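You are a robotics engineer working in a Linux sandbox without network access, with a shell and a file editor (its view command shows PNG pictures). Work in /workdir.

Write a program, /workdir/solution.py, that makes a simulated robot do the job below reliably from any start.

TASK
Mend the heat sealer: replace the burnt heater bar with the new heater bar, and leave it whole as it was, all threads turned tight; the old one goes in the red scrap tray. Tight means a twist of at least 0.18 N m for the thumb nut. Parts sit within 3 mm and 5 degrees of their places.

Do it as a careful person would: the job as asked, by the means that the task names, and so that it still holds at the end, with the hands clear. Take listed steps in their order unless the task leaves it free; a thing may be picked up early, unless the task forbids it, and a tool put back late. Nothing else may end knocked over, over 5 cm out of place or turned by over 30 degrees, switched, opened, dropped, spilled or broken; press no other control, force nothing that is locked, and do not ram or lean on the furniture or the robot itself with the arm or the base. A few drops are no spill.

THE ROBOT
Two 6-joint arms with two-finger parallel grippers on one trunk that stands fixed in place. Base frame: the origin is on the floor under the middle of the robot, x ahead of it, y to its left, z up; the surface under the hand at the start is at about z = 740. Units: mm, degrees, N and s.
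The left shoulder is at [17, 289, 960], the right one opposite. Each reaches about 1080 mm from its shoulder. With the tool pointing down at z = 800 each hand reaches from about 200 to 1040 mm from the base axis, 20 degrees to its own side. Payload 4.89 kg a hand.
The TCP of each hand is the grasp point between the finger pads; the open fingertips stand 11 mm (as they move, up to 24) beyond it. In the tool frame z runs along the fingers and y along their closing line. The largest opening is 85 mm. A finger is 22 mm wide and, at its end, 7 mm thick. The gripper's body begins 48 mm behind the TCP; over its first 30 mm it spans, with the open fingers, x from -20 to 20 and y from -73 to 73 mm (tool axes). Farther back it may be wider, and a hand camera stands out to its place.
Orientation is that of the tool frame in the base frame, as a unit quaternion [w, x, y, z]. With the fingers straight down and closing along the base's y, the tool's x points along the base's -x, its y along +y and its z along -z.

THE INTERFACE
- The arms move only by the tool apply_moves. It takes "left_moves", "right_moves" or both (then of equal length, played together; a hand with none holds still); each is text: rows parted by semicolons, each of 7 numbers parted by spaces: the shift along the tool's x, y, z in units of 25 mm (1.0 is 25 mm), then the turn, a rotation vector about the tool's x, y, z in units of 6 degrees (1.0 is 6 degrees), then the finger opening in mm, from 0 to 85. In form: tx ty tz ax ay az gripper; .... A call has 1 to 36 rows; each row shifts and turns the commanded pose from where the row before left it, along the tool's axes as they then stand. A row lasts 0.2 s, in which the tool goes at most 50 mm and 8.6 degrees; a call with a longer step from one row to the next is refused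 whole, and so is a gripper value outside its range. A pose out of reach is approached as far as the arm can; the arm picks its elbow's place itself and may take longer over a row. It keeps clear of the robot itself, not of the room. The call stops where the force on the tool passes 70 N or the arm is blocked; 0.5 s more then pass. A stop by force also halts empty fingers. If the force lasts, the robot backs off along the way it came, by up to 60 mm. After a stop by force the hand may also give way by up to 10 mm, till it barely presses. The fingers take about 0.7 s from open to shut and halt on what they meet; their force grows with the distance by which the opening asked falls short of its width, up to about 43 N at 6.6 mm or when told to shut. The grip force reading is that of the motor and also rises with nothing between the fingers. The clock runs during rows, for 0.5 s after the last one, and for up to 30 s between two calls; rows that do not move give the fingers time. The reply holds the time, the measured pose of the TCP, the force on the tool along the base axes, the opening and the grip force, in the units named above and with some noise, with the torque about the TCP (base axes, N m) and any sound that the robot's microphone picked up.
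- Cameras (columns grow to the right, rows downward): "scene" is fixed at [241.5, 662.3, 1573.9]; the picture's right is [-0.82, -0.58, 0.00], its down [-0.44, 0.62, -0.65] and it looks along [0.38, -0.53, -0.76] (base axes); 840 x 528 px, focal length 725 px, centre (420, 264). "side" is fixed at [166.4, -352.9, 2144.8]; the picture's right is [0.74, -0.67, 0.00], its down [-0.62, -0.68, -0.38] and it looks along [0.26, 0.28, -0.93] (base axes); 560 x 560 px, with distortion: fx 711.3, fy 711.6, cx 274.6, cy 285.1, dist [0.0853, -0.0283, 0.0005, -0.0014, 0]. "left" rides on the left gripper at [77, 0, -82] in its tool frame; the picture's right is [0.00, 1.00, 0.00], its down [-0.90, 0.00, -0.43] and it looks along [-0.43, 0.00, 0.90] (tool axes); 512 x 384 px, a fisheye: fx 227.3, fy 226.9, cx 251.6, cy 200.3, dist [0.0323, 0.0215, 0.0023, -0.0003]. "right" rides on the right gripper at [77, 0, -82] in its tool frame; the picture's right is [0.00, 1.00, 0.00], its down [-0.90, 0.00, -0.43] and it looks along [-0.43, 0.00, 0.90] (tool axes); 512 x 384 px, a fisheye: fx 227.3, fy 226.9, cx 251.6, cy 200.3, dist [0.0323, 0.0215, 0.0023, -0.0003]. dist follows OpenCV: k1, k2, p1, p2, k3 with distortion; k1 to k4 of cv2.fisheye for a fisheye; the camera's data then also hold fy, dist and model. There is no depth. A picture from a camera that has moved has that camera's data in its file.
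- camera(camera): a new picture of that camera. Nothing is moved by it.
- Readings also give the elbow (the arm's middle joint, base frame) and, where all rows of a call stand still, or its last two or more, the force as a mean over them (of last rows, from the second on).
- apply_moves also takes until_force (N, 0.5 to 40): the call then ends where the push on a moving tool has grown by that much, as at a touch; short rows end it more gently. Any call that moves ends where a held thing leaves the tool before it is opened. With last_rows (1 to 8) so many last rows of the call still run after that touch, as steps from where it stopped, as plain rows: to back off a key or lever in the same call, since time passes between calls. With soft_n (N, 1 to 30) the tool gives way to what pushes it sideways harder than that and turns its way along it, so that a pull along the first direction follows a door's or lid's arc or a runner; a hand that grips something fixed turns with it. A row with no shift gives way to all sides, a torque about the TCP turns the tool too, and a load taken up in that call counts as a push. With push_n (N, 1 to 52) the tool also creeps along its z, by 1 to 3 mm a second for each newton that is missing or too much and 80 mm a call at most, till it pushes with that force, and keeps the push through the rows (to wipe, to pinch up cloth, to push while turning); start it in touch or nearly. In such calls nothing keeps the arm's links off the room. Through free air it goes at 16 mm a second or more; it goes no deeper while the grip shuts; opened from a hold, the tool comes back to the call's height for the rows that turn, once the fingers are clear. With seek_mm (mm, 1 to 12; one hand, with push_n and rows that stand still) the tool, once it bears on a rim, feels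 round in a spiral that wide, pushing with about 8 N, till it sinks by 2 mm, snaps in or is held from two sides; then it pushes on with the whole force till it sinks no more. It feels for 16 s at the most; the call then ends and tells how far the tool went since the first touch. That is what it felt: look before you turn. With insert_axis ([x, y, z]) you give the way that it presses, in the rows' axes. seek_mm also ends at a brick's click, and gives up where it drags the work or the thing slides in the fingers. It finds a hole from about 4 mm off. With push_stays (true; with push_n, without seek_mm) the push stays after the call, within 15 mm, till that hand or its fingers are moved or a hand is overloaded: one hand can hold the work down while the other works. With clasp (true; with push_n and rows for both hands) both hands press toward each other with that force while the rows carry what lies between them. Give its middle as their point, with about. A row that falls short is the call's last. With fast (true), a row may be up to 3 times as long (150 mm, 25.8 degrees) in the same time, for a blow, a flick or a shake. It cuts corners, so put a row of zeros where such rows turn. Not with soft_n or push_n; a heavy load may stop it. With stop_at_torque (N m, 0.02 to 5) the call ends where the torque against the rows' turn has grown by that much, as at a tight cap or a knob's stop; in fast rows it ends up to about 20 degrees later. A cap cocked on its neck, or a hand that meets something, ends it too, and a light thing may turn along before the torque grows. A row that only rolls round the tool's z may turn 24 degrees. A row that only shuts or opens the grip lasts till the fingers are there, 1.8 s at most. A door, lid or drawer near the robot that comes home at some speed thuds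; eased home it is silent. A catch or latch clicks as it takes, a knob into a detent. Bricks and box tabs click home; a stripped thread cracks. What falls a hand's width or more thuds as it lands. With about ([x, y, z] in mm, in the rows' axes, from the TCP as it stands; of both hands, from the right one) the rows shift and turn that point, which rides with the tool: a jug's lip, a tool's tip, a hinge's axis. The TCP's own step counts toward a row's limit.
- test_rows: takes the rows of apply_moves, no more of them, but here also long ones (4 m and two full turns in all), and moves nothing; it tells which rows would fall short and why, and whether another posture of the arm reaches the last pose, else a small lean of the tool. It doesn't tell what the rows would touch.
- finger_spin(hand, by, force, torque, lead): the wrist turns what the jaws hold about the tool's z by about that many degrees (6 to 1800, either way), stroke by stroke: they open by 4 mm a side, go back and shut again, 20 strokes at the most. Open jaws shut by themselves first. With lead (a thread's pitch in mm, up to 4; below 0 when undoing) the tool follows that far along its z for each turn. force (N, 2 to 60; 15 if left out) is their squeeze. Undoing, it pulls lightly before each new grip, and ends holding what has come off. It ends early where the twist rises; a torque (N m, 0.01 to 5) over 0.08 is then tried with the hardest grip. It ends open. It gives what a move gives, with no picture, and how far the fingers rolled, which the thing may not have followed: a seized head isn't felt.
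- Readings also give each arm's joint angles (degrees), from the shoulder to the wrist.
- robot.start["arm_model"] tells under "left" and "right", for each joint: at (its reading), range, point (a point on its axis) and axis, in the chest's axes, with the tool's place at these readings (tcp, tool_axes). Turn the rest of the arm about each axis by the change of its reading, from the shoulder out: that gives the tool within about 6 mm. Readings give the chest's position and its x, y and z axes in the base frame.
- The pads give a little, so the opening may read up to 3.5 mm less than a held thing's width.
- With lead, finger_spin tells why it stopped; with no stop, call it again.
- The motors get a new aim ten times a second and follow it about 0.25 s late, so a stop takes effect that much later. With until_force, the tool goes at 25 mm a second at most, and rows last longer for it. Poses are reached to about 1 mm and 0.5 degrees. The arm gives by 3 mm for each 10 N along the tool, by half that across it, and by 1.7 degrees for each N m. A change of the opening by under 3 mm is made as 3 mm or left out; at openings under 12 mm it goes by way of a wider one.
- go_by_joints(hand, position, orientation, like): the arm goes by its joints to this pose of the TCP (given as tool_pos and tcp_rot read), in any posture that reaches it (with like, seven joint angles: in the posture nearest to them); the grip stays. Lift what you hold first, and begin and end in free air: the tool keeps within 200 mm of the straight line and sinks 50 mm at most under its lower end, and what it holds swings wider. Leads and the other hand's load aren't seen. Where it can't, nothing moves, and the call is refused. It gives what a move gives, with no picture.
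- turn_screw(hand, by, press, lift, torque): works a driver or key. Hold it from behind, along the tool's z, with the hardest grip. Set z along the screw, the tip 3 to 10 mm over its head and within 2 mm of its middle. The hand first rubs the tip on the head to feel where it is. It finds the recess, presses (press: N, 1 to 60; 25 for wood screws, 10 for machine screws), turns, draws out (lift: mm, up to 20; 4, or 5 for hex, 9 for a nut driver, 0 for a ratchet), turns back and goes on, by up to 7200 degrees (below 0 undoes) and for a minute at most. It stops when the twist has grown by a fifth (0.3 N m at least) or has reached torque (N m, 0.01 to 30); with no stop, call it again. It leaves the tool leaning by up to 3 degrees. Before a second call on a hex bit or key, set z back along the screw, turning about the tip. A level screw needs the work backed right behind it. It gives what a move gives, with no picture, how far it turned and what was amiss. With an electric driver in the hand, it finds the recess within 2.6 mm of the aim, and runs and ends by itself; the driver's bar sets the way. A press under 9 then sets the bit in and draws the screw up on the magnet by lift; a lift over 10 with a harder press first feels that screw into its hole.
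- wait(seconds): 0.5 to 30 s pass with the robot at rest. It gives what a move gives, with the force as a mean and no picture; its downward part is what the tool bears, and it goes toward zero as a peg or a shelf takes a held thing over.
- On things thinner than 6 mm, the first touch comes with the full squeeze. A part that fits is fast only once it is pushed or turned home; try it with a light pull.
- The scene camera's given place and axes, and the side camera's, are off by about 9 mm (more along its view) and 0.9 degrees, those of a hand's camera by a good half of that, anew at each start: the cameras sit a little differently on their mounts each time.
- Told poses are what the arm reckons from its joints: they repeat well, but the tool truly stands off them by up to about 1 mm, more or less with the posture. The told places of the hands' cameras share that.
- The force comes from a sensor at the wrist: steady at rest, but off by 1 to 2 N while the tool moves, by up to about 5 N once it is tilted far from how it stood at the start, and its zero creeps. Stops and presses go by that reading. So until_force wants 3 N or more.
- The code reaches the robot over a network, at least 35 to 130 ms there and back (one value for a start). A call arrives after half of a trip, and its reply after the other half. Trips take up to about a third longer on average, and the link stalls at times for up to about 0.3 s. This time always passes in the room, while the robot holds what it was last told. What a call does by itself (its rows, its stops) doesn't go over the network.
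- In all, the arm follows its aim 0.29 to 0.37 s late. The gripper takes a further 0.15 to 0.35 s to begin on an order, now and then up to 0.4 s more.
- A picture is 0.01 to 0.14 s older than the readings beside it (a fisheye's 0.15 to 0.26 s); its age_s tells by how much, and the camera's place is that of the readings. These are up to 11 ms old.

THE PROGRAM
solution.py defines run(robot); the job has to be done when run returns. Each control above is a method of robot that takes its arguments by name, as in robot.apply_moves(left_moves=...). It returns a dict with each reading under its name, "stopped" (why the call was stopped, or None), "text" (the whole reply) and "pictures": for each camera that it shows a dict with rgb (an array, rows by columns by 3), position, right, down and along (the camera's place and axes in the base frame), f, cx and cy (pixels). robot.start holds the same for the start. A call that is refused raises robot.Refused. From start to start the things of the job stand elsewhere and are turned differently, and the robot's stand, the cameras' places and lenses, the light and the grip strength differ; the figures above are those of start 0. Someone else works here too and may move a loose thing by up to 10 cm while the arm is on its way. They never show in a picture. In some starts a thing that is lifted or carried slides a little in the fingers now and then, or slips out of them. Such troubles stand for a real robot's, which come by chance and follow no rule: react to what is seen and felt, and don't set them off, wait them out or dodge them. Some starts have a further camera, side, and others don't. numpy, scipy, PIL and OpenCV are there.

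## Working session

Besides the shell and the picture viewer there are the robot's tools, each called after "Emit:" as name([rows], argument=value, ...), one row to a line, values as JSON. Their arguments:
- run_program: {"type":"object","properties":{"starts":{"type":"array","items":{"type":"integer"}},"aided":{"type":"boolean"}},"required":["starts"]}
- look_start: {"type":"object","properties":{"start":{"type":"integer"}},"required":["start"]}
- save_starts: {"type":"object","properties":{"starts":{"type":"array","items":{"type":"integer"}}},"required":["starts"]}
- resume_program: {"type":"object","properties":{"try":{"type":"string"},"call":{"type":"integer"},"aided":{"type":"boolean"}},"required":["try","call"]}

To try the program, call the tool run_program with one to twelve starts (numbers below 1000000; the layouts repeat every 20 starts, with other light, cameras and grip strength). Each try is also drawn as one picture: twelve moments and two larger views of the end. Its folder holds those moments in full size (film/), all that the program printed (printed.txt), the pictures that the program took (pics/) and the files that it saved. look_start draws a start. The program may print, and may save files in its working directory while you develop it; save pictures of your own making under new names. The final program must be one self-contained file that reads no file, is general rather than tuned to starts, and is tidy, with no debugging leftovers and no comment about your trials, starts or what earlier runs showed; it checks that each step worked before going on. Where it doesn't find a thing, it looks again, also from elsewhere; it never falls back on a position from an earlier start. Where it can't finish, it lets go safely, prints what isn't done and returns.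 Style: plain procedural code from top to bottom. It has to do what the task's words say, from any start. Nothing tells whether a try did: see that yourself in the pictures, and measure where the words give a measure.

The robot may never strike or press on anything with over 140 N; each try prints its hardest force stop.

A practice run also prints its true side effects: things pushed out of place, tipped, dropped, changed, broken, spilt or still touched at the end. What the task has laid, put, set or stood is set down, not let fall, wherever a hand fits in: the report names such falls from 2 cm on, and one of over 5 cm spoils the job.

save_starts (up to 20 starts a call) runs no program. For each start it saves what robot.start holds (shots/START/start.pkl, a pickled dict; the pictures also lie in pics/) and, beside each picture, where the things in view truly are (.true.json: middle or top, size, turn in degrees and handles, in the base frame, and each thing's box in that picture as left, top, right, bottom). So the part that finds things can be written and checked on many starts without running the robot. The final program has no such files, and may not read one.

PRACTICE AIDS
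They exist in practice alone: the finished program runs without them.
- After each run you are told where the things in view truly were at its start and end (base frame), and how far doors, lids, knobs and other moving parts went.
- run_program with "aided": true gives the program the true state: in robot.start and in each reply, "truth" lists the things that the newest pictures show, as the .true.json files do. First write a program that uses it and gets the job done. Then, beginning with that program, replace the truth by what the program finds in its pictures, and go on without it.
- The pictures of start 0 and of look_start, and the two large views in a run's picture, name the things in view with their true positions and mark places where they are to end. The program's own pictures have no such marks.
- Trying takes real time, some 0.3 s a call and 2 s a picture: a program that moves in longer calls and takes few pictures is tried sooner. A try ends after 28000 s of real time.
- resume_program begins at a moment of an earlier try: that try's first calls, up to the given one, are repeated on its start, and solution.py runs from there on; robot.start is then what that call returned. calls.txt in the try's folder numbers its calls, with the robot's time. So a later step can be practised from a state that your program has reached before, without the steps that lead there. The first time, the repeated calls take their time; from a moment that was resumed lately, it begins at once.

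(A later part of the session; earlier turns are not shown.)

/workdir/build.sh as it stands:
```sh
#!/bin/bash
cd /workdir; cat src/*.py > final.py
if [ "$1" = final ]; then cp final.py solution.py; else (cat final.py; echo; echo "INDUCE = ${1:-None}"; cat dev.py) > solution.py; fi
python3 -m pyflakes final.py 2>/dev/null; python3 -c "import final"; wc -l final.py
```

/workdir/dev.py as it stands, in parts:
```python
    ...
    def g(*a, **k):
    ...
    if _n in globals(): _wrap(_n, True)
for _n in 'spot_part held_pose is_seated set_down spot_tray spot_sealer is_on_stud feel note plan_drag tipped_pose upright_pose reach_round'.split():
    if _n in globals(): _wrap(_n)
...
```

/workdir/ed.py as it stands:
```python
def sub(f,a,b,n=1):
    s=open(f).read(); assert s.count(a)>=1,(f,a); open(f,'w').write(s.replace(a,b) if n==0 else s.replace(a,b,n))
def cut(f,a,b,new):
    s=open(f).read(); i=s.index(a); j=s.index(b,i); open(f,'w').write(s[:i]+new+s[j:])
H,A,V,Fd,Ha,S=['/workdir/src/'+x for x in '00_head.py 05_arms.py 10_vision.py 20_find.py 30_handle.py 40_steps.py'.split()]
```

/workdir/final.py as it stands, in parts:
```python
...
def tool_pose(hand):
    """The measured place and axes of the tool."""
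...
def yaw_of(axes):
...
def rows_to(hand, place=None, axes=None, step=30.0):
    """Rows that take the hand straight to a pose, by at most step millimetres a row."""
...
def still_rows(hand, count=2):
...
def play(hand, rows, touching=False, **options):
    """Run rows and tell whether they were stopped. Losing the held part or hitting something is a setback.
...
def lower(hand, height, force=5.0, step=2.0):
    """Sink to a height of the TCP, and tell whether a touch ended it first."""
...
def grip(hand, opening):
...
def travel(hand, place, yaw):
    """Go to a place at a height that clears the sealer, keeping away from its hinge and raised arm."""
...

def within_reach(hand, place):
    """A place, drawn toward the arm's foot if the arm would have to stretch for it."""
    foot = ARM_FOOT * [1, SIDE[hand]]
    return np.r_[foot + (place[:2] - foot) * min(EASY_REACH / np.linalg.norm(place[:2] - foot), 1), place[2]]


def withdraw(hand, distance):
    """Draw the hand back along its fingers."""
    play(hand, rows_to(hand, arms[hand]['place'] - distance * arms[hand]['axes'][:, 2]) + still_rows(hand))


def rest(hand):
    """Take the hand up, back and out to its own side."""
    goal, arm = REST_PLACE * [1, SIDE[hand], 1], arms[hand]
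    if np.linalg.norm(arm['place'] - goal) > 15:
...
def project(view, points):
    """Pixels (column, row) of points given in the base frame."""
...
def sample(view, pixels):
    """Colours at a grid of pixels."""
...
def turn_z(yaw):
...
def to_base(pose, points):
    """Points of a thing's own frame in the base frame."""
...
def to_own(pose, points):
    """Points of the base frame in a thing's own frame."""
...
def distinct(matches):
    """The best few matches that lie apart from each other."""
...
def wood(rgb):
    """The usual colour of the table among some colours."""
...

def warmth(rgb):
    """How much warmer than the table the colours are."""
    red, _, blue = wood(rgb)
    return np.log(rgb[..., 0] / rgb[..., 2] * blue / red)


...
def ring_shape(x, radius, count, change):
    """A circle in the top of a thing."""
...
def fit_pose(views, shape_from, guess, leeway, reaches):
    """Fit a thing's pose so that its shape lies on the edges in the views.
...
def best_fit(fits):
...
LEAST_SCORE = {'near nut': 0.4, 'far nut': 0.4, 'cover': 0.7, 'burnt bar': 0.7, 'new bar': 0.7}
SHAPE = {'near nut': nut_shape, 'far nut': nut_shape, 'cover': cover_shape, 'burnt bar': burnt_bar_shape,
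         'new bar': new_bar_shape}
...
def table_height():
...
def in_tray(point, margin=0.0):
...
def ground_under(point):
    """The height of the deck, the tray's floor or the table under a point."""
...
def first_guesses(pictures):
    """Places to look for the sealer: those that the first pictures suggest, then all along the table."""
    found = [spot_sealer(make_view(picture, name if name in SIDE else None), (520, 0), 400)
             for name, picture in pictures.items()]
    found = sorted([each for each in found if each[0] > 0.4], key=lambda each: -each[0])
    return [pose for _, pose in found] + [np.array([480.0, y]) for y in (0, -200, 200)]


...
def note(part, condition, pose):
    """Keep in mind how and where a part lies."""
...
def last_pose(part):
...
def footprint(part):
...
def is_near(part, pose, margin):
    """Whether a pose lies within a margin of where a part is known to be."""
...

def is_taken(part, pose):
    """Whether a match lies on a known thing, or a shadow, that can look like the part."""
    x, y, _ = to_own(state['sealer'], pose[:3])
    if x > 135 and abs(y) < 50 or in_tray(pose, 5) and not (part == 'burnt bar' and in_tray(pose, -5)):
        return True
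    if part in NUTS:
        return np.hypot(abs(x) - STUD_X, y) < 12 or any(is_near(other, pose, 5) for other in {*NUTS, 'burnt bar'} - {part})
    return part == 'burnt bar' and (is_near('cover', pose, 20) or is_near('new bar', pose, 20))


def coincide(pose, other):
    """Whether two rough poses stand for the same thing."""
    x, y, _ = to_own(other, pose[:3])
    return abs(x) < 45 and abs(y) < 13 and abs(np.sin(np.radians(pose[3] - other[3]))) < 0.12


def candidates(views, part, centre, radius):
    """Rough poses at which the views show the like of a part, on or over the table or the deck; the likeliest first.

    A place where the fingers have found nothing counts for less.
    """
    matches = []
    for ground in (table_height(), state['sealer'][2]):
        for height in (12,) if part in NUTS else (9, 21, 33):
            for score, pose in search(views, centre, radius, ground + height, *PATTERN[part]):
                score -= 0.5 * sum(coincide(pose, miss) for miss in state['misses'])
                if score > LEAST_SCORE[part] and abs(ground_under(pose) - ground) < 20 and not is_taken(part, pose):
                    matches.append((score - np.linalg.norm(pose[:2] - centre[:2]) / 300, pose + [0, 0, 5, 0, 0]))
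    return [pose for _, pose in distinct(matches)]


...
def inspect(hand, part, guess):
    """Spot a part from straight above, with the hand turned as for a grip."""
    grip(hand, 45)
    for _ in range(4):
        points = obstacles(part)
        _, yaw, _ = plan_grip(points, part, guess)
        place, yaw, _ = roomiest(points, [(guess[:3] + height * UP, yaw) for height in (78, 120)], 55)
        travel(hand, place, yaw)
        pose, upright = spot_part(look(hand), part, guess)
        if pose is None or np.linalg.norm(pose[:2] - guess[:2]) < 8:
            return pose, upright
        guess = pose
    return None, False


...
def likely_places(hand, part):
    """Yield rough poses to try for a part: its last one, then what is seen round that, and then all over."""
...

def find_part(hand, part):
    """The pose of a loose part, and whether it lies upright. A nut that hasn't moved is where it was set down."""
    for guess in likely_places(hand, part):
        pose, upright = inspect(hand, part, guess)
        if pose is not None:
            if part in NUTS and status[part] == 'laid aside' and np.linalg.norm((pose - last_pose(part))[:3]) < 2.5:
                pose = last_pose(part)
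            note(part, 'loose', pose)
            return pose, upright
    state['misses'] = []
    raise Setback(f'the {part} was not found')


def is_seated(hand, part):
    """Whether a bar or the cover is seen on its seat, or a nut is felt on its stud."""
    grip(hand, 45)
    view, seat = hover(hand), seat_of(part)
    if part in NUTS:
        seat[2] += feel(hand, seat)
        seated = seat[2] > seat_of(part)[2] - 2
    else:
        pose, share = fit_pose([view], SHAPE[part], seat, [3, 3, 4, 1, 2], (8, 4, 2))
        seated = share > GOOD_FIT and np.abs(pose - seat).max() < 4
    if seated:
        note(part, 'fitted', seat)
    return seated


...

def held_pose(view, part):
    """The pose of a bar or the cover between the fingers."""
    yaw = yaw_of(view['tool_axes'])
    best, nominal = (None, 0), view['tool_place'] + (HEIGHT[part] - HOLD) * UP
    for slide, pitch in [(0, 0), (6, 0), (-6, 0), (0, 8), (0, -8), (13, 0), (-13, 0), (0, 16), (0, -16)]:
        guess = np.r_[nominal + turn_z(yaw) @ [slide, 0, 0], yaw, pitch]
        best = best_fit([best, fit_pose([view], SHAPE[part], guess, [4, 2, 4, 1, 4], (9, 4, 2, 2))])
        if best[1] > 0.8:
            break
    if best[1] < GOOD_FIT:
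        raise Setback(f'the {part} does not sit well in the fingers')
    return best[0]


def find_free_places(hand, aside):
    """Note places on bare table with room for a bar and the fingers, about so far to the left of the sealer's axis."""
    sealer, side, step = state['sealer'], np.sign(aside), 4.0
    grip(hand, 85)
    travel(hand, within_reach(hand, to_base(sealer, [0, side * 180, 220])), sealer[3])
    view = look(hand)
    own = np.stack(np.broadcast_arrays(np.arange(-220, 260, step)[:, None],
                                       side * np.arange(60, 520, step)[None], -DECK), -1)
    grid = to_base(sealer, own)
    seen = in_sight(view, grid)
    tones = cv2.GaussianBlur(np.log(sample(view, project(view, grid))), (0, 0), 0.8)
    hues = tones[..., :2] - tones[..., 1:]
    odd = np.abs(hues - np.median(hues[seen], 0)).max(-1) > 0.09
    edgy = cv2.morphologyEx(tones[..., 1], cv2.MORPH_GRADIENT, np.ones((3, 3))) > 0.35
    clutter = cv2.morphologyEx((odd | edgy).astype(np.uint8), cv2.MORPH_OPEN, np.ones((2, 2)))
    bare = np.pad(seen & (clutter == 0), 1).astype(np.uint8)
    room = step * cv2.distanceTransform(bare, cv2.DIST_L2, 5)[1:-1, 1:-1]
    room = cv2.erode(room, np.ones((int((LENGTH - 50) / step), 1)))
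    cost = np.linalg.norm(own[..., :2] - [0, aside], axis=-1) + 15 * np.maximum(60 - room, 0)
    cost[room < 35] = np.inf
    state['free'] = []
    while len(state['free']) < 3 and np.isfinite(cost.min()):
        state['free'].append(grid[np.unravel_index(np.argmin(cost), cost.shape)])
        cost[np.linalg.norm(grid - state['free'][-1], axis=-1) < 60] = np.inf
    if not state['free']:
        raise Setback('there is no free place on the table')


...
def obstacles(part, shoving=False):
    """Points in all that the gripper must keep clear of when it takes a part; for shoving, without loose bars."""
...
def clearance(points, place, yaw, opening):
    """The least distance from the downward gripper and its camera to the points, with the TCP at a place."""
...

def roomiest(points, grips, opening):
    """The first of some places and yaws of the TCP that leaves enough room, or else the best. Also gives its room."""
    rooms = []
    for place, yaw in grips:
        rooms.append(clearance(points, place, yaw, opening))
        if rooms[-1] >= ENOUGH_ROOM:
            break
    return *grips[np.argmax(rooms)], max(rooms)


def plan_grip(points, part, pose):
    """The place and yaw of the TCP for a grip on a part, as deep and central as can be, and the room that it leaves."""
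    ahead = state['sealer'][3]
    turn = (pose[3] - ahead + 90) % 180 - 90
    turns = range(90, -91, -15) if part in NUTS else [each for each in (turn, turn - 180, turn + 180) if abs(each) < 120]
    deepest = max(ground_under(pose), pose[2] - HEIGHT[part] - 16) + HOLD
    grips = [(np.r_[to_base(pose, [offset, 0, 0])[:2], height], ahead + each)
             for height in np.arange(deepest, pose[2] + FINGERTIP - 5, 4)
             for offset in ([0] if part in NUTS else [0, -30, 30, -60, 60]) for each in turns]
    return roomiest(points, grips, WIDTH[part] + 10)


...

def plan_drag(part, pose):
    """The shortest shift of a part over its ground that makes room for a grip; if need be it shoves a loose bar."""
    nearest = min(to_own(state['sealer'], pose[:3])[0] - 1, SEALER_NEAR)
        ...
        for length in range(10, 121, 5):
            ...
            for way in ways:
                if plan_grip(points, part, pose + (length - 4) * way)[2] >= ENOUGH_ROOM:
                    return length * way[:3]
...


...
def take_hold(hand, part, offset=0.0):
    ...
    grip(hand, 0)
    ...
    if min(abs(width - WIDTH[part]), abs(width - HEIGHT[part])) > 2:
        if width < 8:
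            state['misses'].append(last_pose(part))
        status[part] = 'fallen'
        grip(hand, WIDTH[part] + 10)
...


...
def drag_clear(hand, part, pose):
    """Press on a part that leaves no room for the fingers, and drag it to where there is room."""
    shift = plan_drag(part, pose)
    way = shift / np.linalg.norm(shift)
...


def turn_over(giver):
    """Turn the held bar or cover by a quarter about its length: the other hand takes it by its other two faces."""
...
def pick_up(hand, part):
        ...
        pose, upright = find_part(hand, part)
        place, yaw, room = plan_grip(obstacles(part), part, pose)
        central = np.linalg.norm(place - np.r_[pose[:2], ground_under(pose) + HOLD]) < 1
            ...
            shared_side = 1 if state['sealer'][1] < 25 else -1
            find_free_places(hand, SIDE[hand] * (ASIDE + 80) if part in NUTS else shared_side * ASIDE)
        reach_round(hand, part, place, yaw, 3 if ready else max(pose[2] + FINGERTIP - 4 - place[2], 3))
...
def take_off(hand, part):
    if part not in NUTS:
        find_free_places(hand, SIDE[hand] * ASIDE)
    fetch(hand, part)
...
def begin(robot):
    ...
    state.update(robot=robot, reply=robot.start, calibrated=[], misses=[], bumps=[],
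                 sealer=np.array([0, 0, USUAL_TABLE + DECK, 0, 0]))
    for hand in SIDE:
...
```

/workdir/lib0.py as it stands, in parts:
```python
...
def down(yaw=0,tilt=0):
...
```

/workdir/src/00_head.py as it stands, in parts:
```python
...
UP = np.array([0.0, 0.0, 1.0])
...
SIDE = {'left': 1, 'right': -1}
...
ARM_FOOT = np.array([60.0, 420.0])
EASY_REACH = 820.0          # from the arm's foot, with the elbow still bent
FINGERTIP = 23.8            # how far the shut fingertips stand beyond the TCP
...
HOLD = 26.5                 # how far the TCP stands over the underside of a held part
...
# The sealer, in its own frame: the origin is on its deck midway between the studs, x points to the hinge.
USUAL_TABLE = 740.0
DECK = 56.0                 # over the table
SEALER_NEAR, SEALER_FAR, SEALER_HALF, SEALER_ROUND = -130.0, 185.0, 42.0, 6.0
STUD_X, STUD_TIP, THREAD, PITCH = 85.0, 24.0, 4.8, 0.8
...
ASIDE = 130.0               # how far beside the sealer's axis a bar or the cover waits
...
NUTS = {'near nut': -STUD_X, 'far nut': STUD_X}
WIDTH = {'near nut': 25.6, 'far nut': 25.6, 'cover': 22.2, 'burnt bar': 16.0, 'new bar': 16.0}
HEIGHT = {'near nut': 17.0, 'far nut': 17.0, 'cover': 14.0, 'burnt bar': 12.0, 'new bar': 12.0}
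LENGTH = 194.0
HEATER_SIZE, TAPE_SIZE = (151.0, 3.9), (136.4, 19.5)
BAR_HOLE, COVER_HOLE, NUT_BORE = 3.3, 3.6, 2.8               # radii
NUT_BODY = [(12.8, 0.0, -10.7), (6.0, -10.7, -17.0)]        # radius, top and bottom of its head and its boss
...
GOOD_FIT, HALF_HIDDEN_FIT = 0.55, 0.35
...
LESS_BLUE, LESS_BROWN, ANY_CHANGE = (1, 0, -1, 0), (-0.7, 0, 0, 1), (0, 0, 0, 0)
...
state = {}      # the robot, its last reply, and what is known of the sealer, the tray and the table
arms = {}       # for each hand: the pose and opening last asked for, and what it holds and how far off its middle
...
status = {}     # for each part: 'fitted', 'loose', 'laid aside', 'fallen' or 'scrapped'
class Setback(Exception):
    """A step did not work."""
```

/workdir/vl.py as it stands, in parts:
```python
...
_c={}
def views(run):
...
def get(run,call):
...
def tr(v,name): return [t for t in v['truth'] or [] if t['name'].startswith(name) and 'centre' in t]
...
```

```bash
cd /workdir; cat > /tmp/e.py <<'E'
from ed import *
cut(A,"def within_reach(","def withdraw(",'''def within_reach(hand, place):
    """A place, drawn back if the arm would have to stretch for it or to lie against the sealer's raised arm."""
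    x, y, z = to_own(state['sealer'], place)
    if SIDE[hand] * y < -50:
        place = to_base(state['sealer'], [min(x, 115 + z / 2), y, z])
    foot = ARM_FOOT * [1, SIDE[hand]]
    return np.r_[foot + (place[:2] - foot) * min(EASY_REACH / np.linalg.norm(place[:2] - foot), 1), place[2]]


def shortfall(hand, place):
    return np.linalg.norm(within_reach(hand, place) - place)


''')
sub(H,"EASY_REACH = 820.0 ","EASY_REACH = 850.0 ")
sub(S,"sealer=np.array([0, 0, USUAL_TABLE + DECK, 0, 0])","sealer=np.array([*WORK_MIDDLE, USUAL_TABLE + DECK, 0, 0])")
sub(H,"USUAL_TABLE = 740.0\n","USUAL_TABLE, WORK_MIDDLE = 740.0, (520.0, 0.0)\n")
sub(Fd,"(520, 0), 400)","WORK_MIDDLE, 400)")
sub(Fd,"[np.array([480.0, y]) for y in (0, -200, 200)]","[np.add(WORK_MIDDLE, [-40, y]) for y in (0, -200, 200)]")
sub(H,"LENGTH = 194.0\n","LENGTH = 194.0\nSTRAY = {'near nut': 300, 'far nut': 300, 'cover': 170, 'burnt bar': 170, 'new bar': 170}    # how far a fall may take it\n")
cut(Fd,"def is_taken(","def coincide(",'''def is_taken(part, pose):
    """Whether a match lies on a known thing that can look like the part."""
    x, y, _ = to_own(state['sealer'], pose[:3])
    if x > 135 and abs(y) < 50 or in_tray(pose, 5) and not (part == 'burnt bar' and in_tray(pose, -5)):
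        return True
    return part in NUTS and (np.hypot(abs(x) - STUD_X, y) < 12
                             or any(is_near(other, pose, 5) for other in {*NUTS, 'burnt bar'} - {part}))


def has_known_ground(views, pose):
    """Whether a match lies on the deck, in the tray or with some bare table round it, and not on another thing."""
    ring = to_base(np.r_[pose[:2], table_height(), 0, 0], ring_shape(0, 30, 24, ANY_CHANGE)[None, :, :3])
    return ground_under(pose) > table_height() or any(
        np.mean(np.abs(warmth(sample(view, project(view, ring)), view['colours'][::8, ::8])) < 0.15) > 0.2 for view in views)


''')
sub(V,'''def warmth(rgb):
    """How much warmer than the table the colours are."""
    red, _, blue = wood(rgb)
''','''def warmth(rgb, surroundings=None):
    """How much warmer the colours are than the table among them, or among their surroundings."""
    red, _, blue = wood(rgb if surroundings is None else surroundings)
''')
sub(Fd,'''    A place where the fingers have found nothing counts for less.
''','''    A place counts for less where the fingers have found nothing, or where another part casts its shadow.
''')
sub(Fd,'''                if score > LEAST_SCORE[part] and abs''','''                score -= 0.3 * (part == 'burnt bar' and (is_near('cover', pose, 20) or is_near('new bar', pose, 20)))
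                if score > LEAST_SCORE[part] and abs''')
sub(Fd,"return [pose for _, pose in distinct(matches)]","return [pose for _, pose in distinct(matches) if has_known_ground(views, pose)]")
sub(Fd,'''        _, yaw, _ = plan_grip(points, part, guess)
        place, yaw, _ = roomiest(points, [(guess[:3] + height * UP, yaw) for height in (78, 120)], 55)
        travel(hand, place, yaw)
''','''        _, yaw, _ = plan_grip(hand, points, part, guess)
        stands = [(within_reach(hand, guess[:3] + height * UP), yaw) for height in (78, 120)]
        place, yaw, _ = roomiest(hand, points, stands, 55)
        travel(hand, place, yaw)
''')
cut(Fd,"def find_part(","def is_seated(",'''def press_on(hand, part, pose):
    """Sink the shut fingers onto a part, as near its middle as there is room, and tell whether it was felt."""
    yaws = [yaw for yaw in pose[3] + np.array([90, -90, 0, 180, -180, 45, -45]) if abs(yaw) < 140]
    presses = [(to_base(pose, aside * turn_z(angle)[:, 0] + FINGERTIP * UP), yaw)
               for aside in (0, 4, 8, 11) for angle in (90, 270, 0, 180) for yaw in yaws]
    place, yaw, _ = roomiest(hand, obstacles(part), presses, 0)
    if shortfall(hand, place) > 5:
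        return False
    grip(hand, 0)
    travel(hand, place + 30 * UP, yaw)
    return lower(hand, ground_under(pose) + FINGERTIP + 5, force=4)


def confirm(hand, part, rough):
    """A rough pose with the height felt there, or None if the part can't have got there or nothing is felt."""
    if part not in places or np.linalg.norm((rough - last_pose(part))[:2]) > STRAY[part]:
        return None
    felt = press_on(hand, part, rough)
    pose = np.r_[rough[:2], tool_pose(hand)[0][2] - FINGERTIP, rough[3:]]
    withdraw(hand, 30)
    if not felt:
        state['misses'].append(rough)
    return pose if felt else None


def find_part(hand, part):
    """The pose of a loose part, and whether it lies upright. A nut that hasn't moved is where it was set down."""
    for guess in likely_places(hand, part):
        pose, upright = inspect(hand, part, guess)
        if pose is not None and not upright:
            pose = confirm(hand, part, pose)
        if pose is not None:
            if part in NUTS and status[part] == 'laid aside' and np.linalg.norm((pose - last_pose(part))[:3]) < 2.5:
                pose = last_pose(part)
            note(part, 'loose', pose)
            return pose, upright
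    state['misses'] = []
    raise Setback(f'the {part} was not found')


''')
sub(Fd,'''def find_free_places(hand, aside):
    """Note places on bare table with room for a bar and the fingers, about so far to the left of the sealer's axis."""''','''def find_free_places(hand, part, aside):
    """Note places on bare table with room for a part and the fingers, about so far to the left of the sealer's axis."""''')
sub(Fd,'''    bare = np.pad(seen & (clutter == 0), 1).astype(np.uint8)
''','''    vacated = (np.abs(to_own(last_pose(part), grid)[..., :2]) < footprint(part) / 2 + 12).all(-1)
    bare = np.pad(seen & (clutter == 0) | vacated & (status[part] != 'fallen'), 1).astype(np.uint8)
''')
sub(Fd,'''        state['free'].append(grid[np.unravel_index(np.argmin(cost), cost.shape)])
        cost[np.linalg.norm(grid - state['free'][-1], axis=-1) < 60] = np.inf
''','''        spot = grid[np.unravel_index(np.argmin(cost), cost.shape)]
        cost[np.linalg.norm(grid - spot, axis=-1) < 60] = np.inf
        if shortfall(hand, spot + HOLD * UP) < 1:
            state['free'].append(spot)
''')
sub(S,"find_free_places(hand, SIDE[hand] * ASIDE)","find_free_places(hand, part, SIDE[hand] * ASIDE)",0)
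sub(Ha,"find_free_places(hand, SIDE[hand] * (ASIDE + 80)","find_free_places(hand, part, SIDE[hand] * (ASIDE + 80)")
sub(Ha,"def roomiest(points, grips, opening):","def roomiest(hand, points, grips, opening):")
sub(Ha,"rooms.append(clearance(points, place, yaw, opening))","rooms.append(clearance(points, place, yaw, opening) - round(shortfall(hand, place)))")
sub(Ha,"def plan_grip(points, part, pose):","def plan_grip(hand, points, part, pose):")
sub(Ha,"return roomiest(points, grips, WIDTH[part] + 10)","return roomiest(hand, points, grips, WIDTH[part] + 10)")
sub(Ha,"np.arange(deepest, pose[2] + FINGERTIP - 5, 4)","np.arange(deepest, max(pose[2] + FINGERTIP - 7, deepest + 1), 4)")
sub(Ha,"def plan_drag(part, pose):","def plan_drag(hand, part, pose):")
sub(Ha,"if plan_grip(points, part, pose +","if plan_grip(hand, points, part, pose +")
sub(Ha,"plan_grip(obstacles(part), part, pose)","plan_grip(hand, obstacles(part), part, pose)")
sub(Ha,'''        if width < 8:
            state['misses'].append(last_pose(part))
''','')
cut(Ha,"    shift = plan_drag(part, pose)","def turn_over(",'''    shift = plan_drag(hand, part, pose)
    if press_on(hand, part, pose):
        play(hand, still_rows(hand, 4) + rows_to(hand, arms[hand]['place'] + shift, step=5.0), push_n=7)
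        note(part, 'loose', pose + np.r_[shift, 0, 0])
    withdraw(hand, 30)


''')
cut(Fd,"def held_pose(","def find_free_places(",'''def held_pose(view, part):
    """The pose of a bar or the cover between the fingers. Of two fits, the one nearer to a plain hold counts for more."""
    plain, fits = np.r_[view['tool_place'] + (HEIGHT[part] - HOLD) * UP, yaw_of(view['tool_axes']), 0], []
    for slide, pitch in [(0, 0), (6, 0), (-6, 0), (0, 8), (0, -8), (13, 0), (-13, 0), (0, 16), (0, -16)]:
        guess = np.r_[to_base(plain, [slide, 0, 0]), plain[3], pitch]
        pose, share = fit_pose([view], SHAPE[part], guess, [4, 2, 4, 1, 4], (9, 4, 2, 2))
        fits.append((pose, share - np.abs(pose - plain).sum() / 150))
        if fits[-1][1] > 0.8:
            break
    pose, merit = best_fit(fits)
    if merit < GOOD_FIT - 0.05:
        raise Setback(f'the {part} does not sit well in the fingers')
    return pose


''')
E
python3 /tmp/e.py; sed -i "s/'spot_part held_pose/'spot_part confirm held_pose/" dev.py; ./build.sh final
cat > t35.py <<'E'
from vl import *
import glob,os,vl,collections
S=collections.defaultdict(list)
for d in sorted(glob.glob('runs/01[3-9]_*')+glob.glob('runs/02*_*')):
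    if not os.path.exists(d+'/views.pkl'): continue
    run=d[5:]
    for c in views(run):
        r=views(run)[c]
        if r['hand']!='right' or not r['truth']: continue
        v=get(run,c); tp=v['tool_place']
        for key,part in (('new','new bar'),('jaw','cover')):
            t=tr(v,key)
            if not t: continue
            ce=np.array(t[0]['centre'],float)
            if np.linalg.norm(ce[:2]-tp[:2])>25: continue
            yaw=(t[0]['yaw']+90-F.yaw_of(v['tool_axes'])+90)%180-90+F.yaw_of(v['tool_axes']); g=np.r_[ce[:2],ce[2]+F.HEIGHT[part]/2,yaw,0]
            if ce[2]>825 and abs(v['opening']-F.WIDTH[part])<2:
                try: p=F.held_pose(v,part)
                except F.Setback: print('FAIL',run,c,part,g[:3]-tp,t[0]['tilt']); continue
                e=p-g; e[4]=abs(p[4])-t[0]['tilt']; S[part,'held'].append(e)
                if np.abs(e).max()>2 or t[0]['tilt']>3: print(run,c,part,e,t[0]['tilt'],g[:3]-tp)
            elif part=='new bar' and t[0]['tilt']<2 and 40<v['opening']<50 and abs(ce[2]-746)<2:
                S[part,'table'].append([F.fit_pose([v],F.SHAPE[part],g,[5,5,0,3,0],(7,4,2))[1]])
    vl._c.clear()
for k,a in S.items(): a=np.array(a); print(k,len(a),a.mean(0),a.std(0),np.sort(a[:,0])[:5])
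E
python3 t35.py
```

```text
1556 final.py
014_start2 279 cover [-0.71 -1.08 -0.41  0.    0.28] 7 [  0.2   0.7 -12.5]
014_start2 337 cover [-0.99 -0.74 -1.1   0.17  0.07] 7 [  0.8   0.2 -12.1]
014_start2 395 cover [-0.89 -0.84 -0.34  0.37 -0.11] 8 [  0.1   0.7 -12.5]
014_start6 279 cover [-0.99 -0.29  0.16 -0.3   0.04] 4 [  1.6  -0.5 -11.3]
014_start6 295 cover [-1.57 -0.8   0.21 -0.25  0.4 ] 8 [  1.4  -0.3 -11.3]
014_start6 311 cover [-2.24 -1.03 -0.43 -0.34  0.3 ] 11 [  1.8  -0.1 -10.4]
014_start6 348 cover [-1.27 -0.42  0.04 -0.24  0.08] 6 [  1.2  -0.5 -11.6]
014_start6 406 cover [-1.24 -0.31  0.14 -0.36 -0.37] 4 [  1.5  -0.6 -11.8]
014_start6 422 cover [-0.9  -0.64 -0.52 -0.22  0.42] 7 [  0.9  -0.4 -11.1]
014_start8 279 cover [-0.63  0.52 -0.37  0.43  0.3 ] 4 [ -0.5  -0.3 -12.1]
014_start8 295 cover [-0.58  0.23  0.17  0.53 -0.11] 9 [ -0.7  -0.1 -12. ]
014_start9 258 cover [-0.96 -1.14 -0.39  0.21 -0.14] 7 [  0.6   0.6 -11.7]
022_start15 495 cover [-0.77 -0.7  -0.08  0.56  0.06] 5 [  0.6   0.6 -12.5]
022_start15 550 cover [-0.97  0.22  0.31 -0.2  -0.18] 7 [  1.2  -0.2 -21.3]
022_start15 569 cover [-1.54  0.05 -0.58  0.45 -0.52] 11 [  1.9  -0.3 -20.9]
022_start15 774 cover [-0.84 -0.23 -0.51  0.04 -0.55] 9 [  0.2  -0.3 -11.8]
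022_start15 831 cover [-0.89  0.06 -0.19 -0.15 -0.58] 6 [  0.   -0.3 -12.1]
022_start15 850 cover [-0.92 -0.2  -0.46  0.72 -0.21] 8 [  0.   -0.1 -11.5]
022_start15 907 cover [-0.09  0.36 -0.59  0.55 -0.9 ] 6 [ -1.1  -0.6 -10.8]
022_start15 926 cover [-0.75  0.06 -0.03  0.66  0.11] 9 [ -0.6  -0.3 -11. ]
('new bar', 'table') 118 [0.97] [0.08] [0.54 0.67 0.67 0.71 0.71]
('new bar', 'held') 39 [-0.1  -0.15  0.44  0.02  0.11] [0.56 0.6  0.58 0.32 0.32] [-1.41 -1.35 -1.03 -1.01 -0.86]
('cover', 'held') 109 [ 0.03 -0.09  0.01  0.09  0.08] [0.72 0.63 0.43 0.3  0.39] [-2.24 -1.57 -1.54 -1.27 -1.24]
```

```bash
cd /workdir; ./build.sh "dict(most=2, strip=0.45, nut=0.0, seed=2)"
```

```text
1556 final.py
```

Emit:
run_program(starts=[3,5,12,11,15,16,18,19], aided=true)

```text
start 3: the program ran to its end; ended at 2031 s after 957 calls; force stops 0; side effects: none; picture: runs/023_start3/film.png
truly, at the start (base frame, mm): new heater bar middle [375.0, -281.0, 746.0], turned 180.0 degrees; jaw cover middle [430.0, -100.0, 803.0], turned -90.0 degrees; thumb nut middle [345.0, -100.0, 818.0], turned -90.0 degrees; thumb nut middle [515.0, -100.0, 818.0], turned -90.0 degrees; red scrap tray top [440.0, 160.0, 744.0], turned -90.0 degrees; heat sealer arm middle [676.0, -100.0, 986.0], turned to 120.0 degrees (shut 0.0, open 120.0); leaflet middle [728.0, 181.0, 873.0], turned -99.0 degrees; red scrap tray middle [440.0, 160.0, 755.0], turned -90.0 degrees; returned heat sealer middle [458.0, -100.0, 801.0], turned -90.0 degrees
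truly, at the end (base frame, mm): new heater bar middle [430.0, -100.0, 802.0], turned 90.0 degrees; jaw cover middle [429.0, -100.0, 803.0], turned -90.0 degrees; thumb nut middle [345.0, -100.0, 818.0], turned 8.0 degrees; thumb nut middle [515.0, -100.0, 818.0], turned -140.0 degrees; burnt heater bar middle [444.0, 164.0, 750.0], turned -90.0 degrees; red scrap tray top [440.0, 160.0, 744.0], turned -90.0 degrees
truly, parts that move: heat sealer arm turns from 0 (shut) to 120 (open) degrees: 120 at the start, 120 to 120 on the way, 120 at the end
drop cover call 191
Setback: the cover slipped out of the fingers.
drop cover call 222
Setback: the cover slipped out of the fingers.
drop burnt call 332
Setback: the burnt bar slipped out of the fingers.
Setback: the fingers met something on their way to the burnt bar.
drop burnt call 382
Setback: the burnt bar slipped out of the fingers.
Setback: the new bar slipped out of the fingers.
drop new b call 479
Setback: the new bar slipped out of the fingers.
Setback: the new bar slipped out of the fingers.
drop new b call 603
Setback: the new bar slipped out of the fingers.
The sealer is mended.
time 2030.7 calls 957

start 5: the program ran to its end; ended at 1192 s after 557 calls; force stops 0; side effects: none; picture: runs/023_start5/film.png
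truly, at the start (base frame, mm): new heater bar middle [517.0, -137.0, 746.0], turned -56.0 degrees; jaw cover middle [530.0, 0.0, 803.0], turned -90.0 degrees; thumb nut middle [445.0, 0.0, 818.0], turned -90.0 degrees; thumb nut middle [615.0, 0.0, 818.0], turned -90.0 degrees; red scrap tray top [540.0, 260.0, 744.0], turned -90.0 degrees; leaflet middle [883.0, 229.0, 873.0], turned -87.0 degrees; returned heat sealer middle [558.0, 0.0, 801.0], turned -90.0 degrees; heat sealer arm middle [776.0, 0.0, 986.0], turned to 120.0 degrees (shut 0.0, open 120.0); red scrap tray middle [540.0, 260.0, 755.0], turned -90.0 degrees
truly, at the end (base frame, mm): new heater bar middle [531.0, -1.0, 802.0], turned -90.0 degrees; jaw cover middle [529.0, 0.0, 803.0], turned -90.0 degrees; thumb nut middle [445.0, 0.0, 818.0], turned 18.0 degrees; thumb nut middle [615.0, 0.0, 818.0], turned 154.0 degrees; burnt heater bar middle [546.0, 261.0, 750.0], turned -90.0 degrees; red scrap tray top [540.0, 260.0, 744.0], turned -90.0 degrees
truly, parts that move: heat sealer arm turns from 0 (shut) to 120 (open) degrees: 120 at the start, 120 to 120 on the way, 120 at the end
drop cover call 191
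Setback: the cover slipped out of the fingers.
drop cover call 302
Setback: the cover slipped out of the fingers.
The sealer is mended.
time 1192.1 calls 557

start 12: the program ran to its end; ended at 1409 s after 669 calls; force stops 0; side effects: none; picture: runs/023_start12/film.png
truly, at the start (base frame, mm): new heater bar middle [668.0, 41.0, 746.0], turned 104.0 degrees; jaw cover middle [580.0, -50.0, 803.0], turned -90.0 degrees; thumb nut middle [495.0, -50.0, 818.0], turned -90.0 degrees; thumb nut middle [665.0, -50.0, 818.0], turned -90.0 degrees; red scrap tray top [590.0, 210.0, 744.0], turned -90.0 degrees; red scrap tray middle [590.0, 210.0, 755.0], turned -90.0 degrees; heat sealer arm middle [826.0, -50.0, 986.0], turned to 120.0 degrees (shut 0.0, open 120.0); leaflet middle [843.0, 380.0, 873.0], turned -92.0 degrees; returned heat sealer middle [607.0, -50.0, 801.0], turned -90.0 degrees
truly, at the end (base frame, mm): new heater bar middle [580.0, -50.0, 802.0], turned 90.0 degrees; jaw cover middle [580.0, -50.0, 803.0], turned -90.0 degrees; thumb nut middle [494.0, -50.0, 818.0], turned -142.0 degrees; thumb nut middle [664.0, -51.0, 818.0], turned -160.0 degrees; burnt heater bar middle [596.0, 211.0, 750.0], turned -90.0 degrees; red scrap tray top [590.0, 210.0, 744.0], turned -90.0 degrees
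truly, parts that move: heat sealer arm turns from 0 (shut) to 120 (open) degrees: 120 at the start, 120 to 120 on the way, 120 at the end
drop new b call 283
Setback: the right hand was stopped: induced drop.
Setback: the new bar slipped out of the fingers.
drop new b call 313
Setback: the right hand was stopped: induced drop.
Setback: the cover slipped out of the fingers.
drop cover call 390
Setback: the cover slipped out of the fingers.
drop cover call 438
Setback: the cover slipped out of the fingers.
The sealer is mended.
time 1408.5 calls 669

start 11: the program ran to its end; ended at 1238 s after 590 calls; force stops 0; side effects: none; picture: runs/023_start11/film.png
truly, at the start (base frame, mm): new heater bar middle [473.0, -235.0, 746.0], turned -167.0 degrees; jaw cover middle [530.0, 0.0, 803.0], turned -90.0 degrees; thumb nut middle [445.0, 0.0, 818.0], turned -90.0 degrees; thumb nut middle [615.0, 0.0, 818.0], turned -90.0 degrees; burnt heater bar middle [530.0, 0.0, 802.0], turned -90.0 degrees; red scrap tray top [540.0, 260.0, 744.0], turned -90.0 degrees; leaflet middle [866.0, 252.0, 873.0], turned -89.0 degrees; heat sealer arm middle [776.0, 0.0, 986.0], turned to 120.0 degrees (shut 0.0, open 120.0); red scrap tray middle [540.0, 260.0, 755.0], turned -90.0 degrees; returned heat sealer middle [558.0, 0.0, 801.0], turned -90.0 degrees
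truly, at the end (base frame, mm): new heater bar middle [529.0, 0.0, 802.0], turned -90.0 degrees; jaw cover middle [530.0, 0.0, 803.0], turned -90.0 degrees; thumb nut middle [445.0, -1.0, 818.0], turned 25.0 degrees; thumb nut middle [615.0, 0.0, 818.0], turned -26.0 degrees; burnt heater bar middle [546.0, 261.0, 750.0], turned -90.0 degrees; red scrap tray top [540.0, 260.0, 744.0], turned -90.0 degrees
truly, parts that move: heat sealer arm turns from 0 (shut) to 120 (open) degrees: 120 at the start, 120 to 120 on the way, 120 at the end
drop cover call 196
Setback: the cover slipped out of the fingers.
drop cover call 213
Setback: the cover slipped out of the fingers.
Setback: the new bar slipped out of the fingers.
drop new b call 326
Setback: the new bar slipped out of the fingers.
The sealer is mended.
time 1238.0 calls 590

start 15: the program ran to its end; ended at 1896 s after 814 calls; force stops 0; side effects: none; picture: runs/023_start15/film.png
truly, at the start (base frame, mm): new heater bar middle [417.0, -154.0, 746.0], turned 174.0 degrees; jaw cover middle [580.0, -100.0, 803.0], turned -90.0 degrees; thumb nut middle [495.0, -100.0, 818.0], turned -90.0 degrees; thumb nut middle [665.0, -100.0, 818.0], turned -90.0 degrees; red scrap tray top [590.0, 160.0, 744.0], turned -90.0 degrees; heat sealer arm middle [826.0, -100.0, 986.0], turned to 120.0 degrees (shut 0.0, open 120.0); red scrap tray middle [590.0, 160.0, 755.0], turned -90.0 degrees; returned heat sealer middle [607.0, -100.0, 801.0], turned -90.0 degrees
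truly, at the end (base frame, mm): new heater bar middle [580.0, -100.0, 802.0], turned 90.0 degrees; jaw cover middle [579.0, -101.0, 803.0], turned -90.0 degrees; thumb nut middle [495.0, -100.0, 818.0], turned 25.0 degrees; thumb nut middle [665.0, -100.0, 818.0], turned 16.0 degrees; burnt heater bar middle [592.0, 162.0, 750.0], turned -90.0 degrees; red scrap tray top [590.0, 160.0, 744.0], turned -90.0 degrees
truly, parts that move: heat sealer arm turns from 0 (shut) to 120 (open) degrees: 120 at the start, 120 to 120 on the way, 120 at the end
drop cover call 196
Setback: the cover slipped out of the fingers.
Setback: the cover slipped out of the fingers.
drop cover call 323
Setback: the cover slipped out of the fingers.
drop new b call 569
Setback: the right hand was stopped: induced drop.
The sealer is mended.
time 1896.2 calls 814

start 16: the program ran to its end; ended at 1855 s after 850 calls; force stops 0; side effects: none; picture: runs/023_start16/film.png
truly, at the start (base frame, mm): new heater bar middle [679.0, -30.0, 746.0], turned 99.0 degrees; jaw cover middle [530.0, 100.0, 803.0], turned -90.0 degrees; thumb nut middle [445.0, 100.0, 818.0], turned -90.0 degrees; thumb nut middle [615.0, 100.0, 818.0], turned -90.0 degrees; red scrap tray top [540.0, 360.0, 744.0], turned -90.0 degrees; heat sealer arm middle [776.0, 100.0, 986.0], turned to 120.0 degrees (shut 0.0, open 120.0); returned heat sealer middle [558.0, 100.0, 801.0], turned -90.0 degrees; red scrap tray middle [540.0, 360.0, 755.0], turned -90.0 degrees
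truly, at the end (base frame, mm): new heater bar middle [529.0, 100.0, 802.0], turned 90.0 degrees; jaw cover middle [530.0, 100.0, 803.0], turned -90.0 degrees; thumb nut middle [444.0, 100.0, 818.0], turned -152.0 degrees; thumb nut middle [614.0, 100.0, 818.0], turned -160.0 degrees; burnt heater bar middle [545.0, 359.0, 750.0], turned -90.0 degrees; red scrap tray top [540.0, 360.0, 744.0], turned -90.0 degrees; red scrap tray middle [540.0, 360.0, 755.0], turned -90.0 degrees
truly, parts that move: heat sealer arm turns from 0 (shut) to 120 (open) degrees: 120 at the start, 120 to 120 on the way, 120 at the end
Setback: the burnt bar slipped out of the fingers.
drop burnt call 269
Setback: the burnt bar slipped out of the fingers.
drop burnt call 296
Setback: the burnt bar slipped out of the fingers.
drop new b call 371
Setback: the new bar slipped out of the fingers.
drop new b call 425
Setback: the right hand was stopped: induced drop.
drop cover call 468
Setback: the cover slipped out of the fingers.
drop cover call 495
Setback: the cover slipped out of the fingers.
Setback: the cover slipped out of the fingers.
The sealer is mended.
time 1854.9 calls 850

start 18: the program ran to its end; ended at 1159 s after 580 calls; force stops 0; side effects: none; picture: runs/023_start18/film.png
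truly, at the start (base frame, mm): new heater bar middle [619.0, -358.0, 746.0], turned 68.0 degrees; jaw cover middle [530.0, -100.0, 803.0], turned -90.0 degrees; thumb nut middle [445.0, -100.0, 818.0], turned -90.0 degrees; thumb nut middle [615.0, -100.0, 818.0], turned -90.0 degrees; burnt heater bar middle [530.0, -100.0, 802.0], turned -90.0 degrees; red scrap tray top [540.0, 160.0, 744.0], turned -90.0 degrees; red scrap tray middle [540.0, 160.0, 755.0], turned -90.0 degrees; heat sealer arm middle [776.0, -100.0, 986.0], turned to 120.0 degrees (shut 0.0, open 120.0); returned heat sealer middle [558.0, -100.0, 801.0], turned -90.0 degrees; leaflet middle [809.0, 299.0, 873.0], turned -92.0 degrees
truly, at the end (base frame, mm): new heater bar middle [530.0, -100.0, 802.0], turned 90.0 degrees; jaw cover middle [529.0, -101.0, 803.0], turned -90.0 degrees; thumb nut middle [444.0, -101.0, 818.0], turned -165.0 degrees; thumb nut middle [614.0, -101.0, 818.0], turned -160.0 degrees; burnt heater bar middle [543.0, 164.0, 750.0], turned -90.0 degrees; red scrap tray top [540.0, 160.0, 744.0], turned -90.0 degrees
truly, parts that move: heat sealer arm turns from 0 (shut) to 120 (open) degrees: 120 at the start, 120 to 120 on the way, 120 at the end
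drop new b call 245
Setback: the new bar slipped out of the fingers.
drop new b call 272
Setback: the new bar slipped out of the fingers.
drop cover call 349
Setback: the cover slipped out of the fingers.
The sealer is mended.
time 1158.9 calls 580

start 19: the program ran to its end; ended at 1690 s after 765 calls; force stops 0; side effects: none; picture: runs/023_start19/film.png
truly, at the start (base frame, mm): new heater bar middle [601.0, -113.0, 746.0], turned -61.0 degrees; jaw cover middle [530.0, 100.0, 803.0], turned -90.0 degrees; thumb nut middle [445.0, 100.0, 818.0], turned -90.0 degrees; thumb nut middle [615.0, 100.0, 818.0], turned -90.0 degrees; burnt heater bar middle [530.0, 100.0, 802.0], turned -90.0 degrees; red scrap tray top [540.0, 360.0, 744.0], turned -90.0 degrees; heat sealer arm middle [776.0, 100.0, 986.0], turned to 120.0 degrees (shut 0.0, open 120.0); red scrap tray middle [540.0, 360.0, 755.0], turned -90.0 degrees; returned heat sealer middle [558.0, 100.0, 801.0], turned -90.0 degrees; leaflet middle [854.0, 493.0, 873.0], turned -86.0 degrees
truly, at the end (base frame, mm): new heater bar middle [530.0, 99.0, 802.0], turned -90.0 degrees; jaw cover middle [530.0, 100.0, 803.0], turned -90.0 degrees; thumb nut middle [445.0, 99.0, 818.0], turned 18.0 degrees; thumb nut middle [615.0, 100.0, 818.0], turned -154.0 degrees; burnt heater bar middle [548.0, 365.0, 750.0], turned -90.0 degrees; red scrap tray top [540.0, 360.0, 744.0], turned -90.0 degrees; red scrap tray middle [540.0, 360.0, 755.0], turned -90.0 degrees
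truly, parts that move: heat sealer arm turns from 0 (shut) to 120 (open) degrees: 120 at the start, 120 to 120 on the way, 120 at the end
drop cover call 191
Setback: the cover slipped out of the fingers.
Setback: the fingers met something on their way to the cover.
drop cover call 336
Setback: the cover slipped out of the fingers.
Setback: the cover slipped out of the fingers.
drop new b call 525
Setback: the right hand was stopped: induced drop.
drop new b call 546
Setback: the new bar slipped out of the fingers.
The sealer is mended.
time 1689.7 calls 765
```

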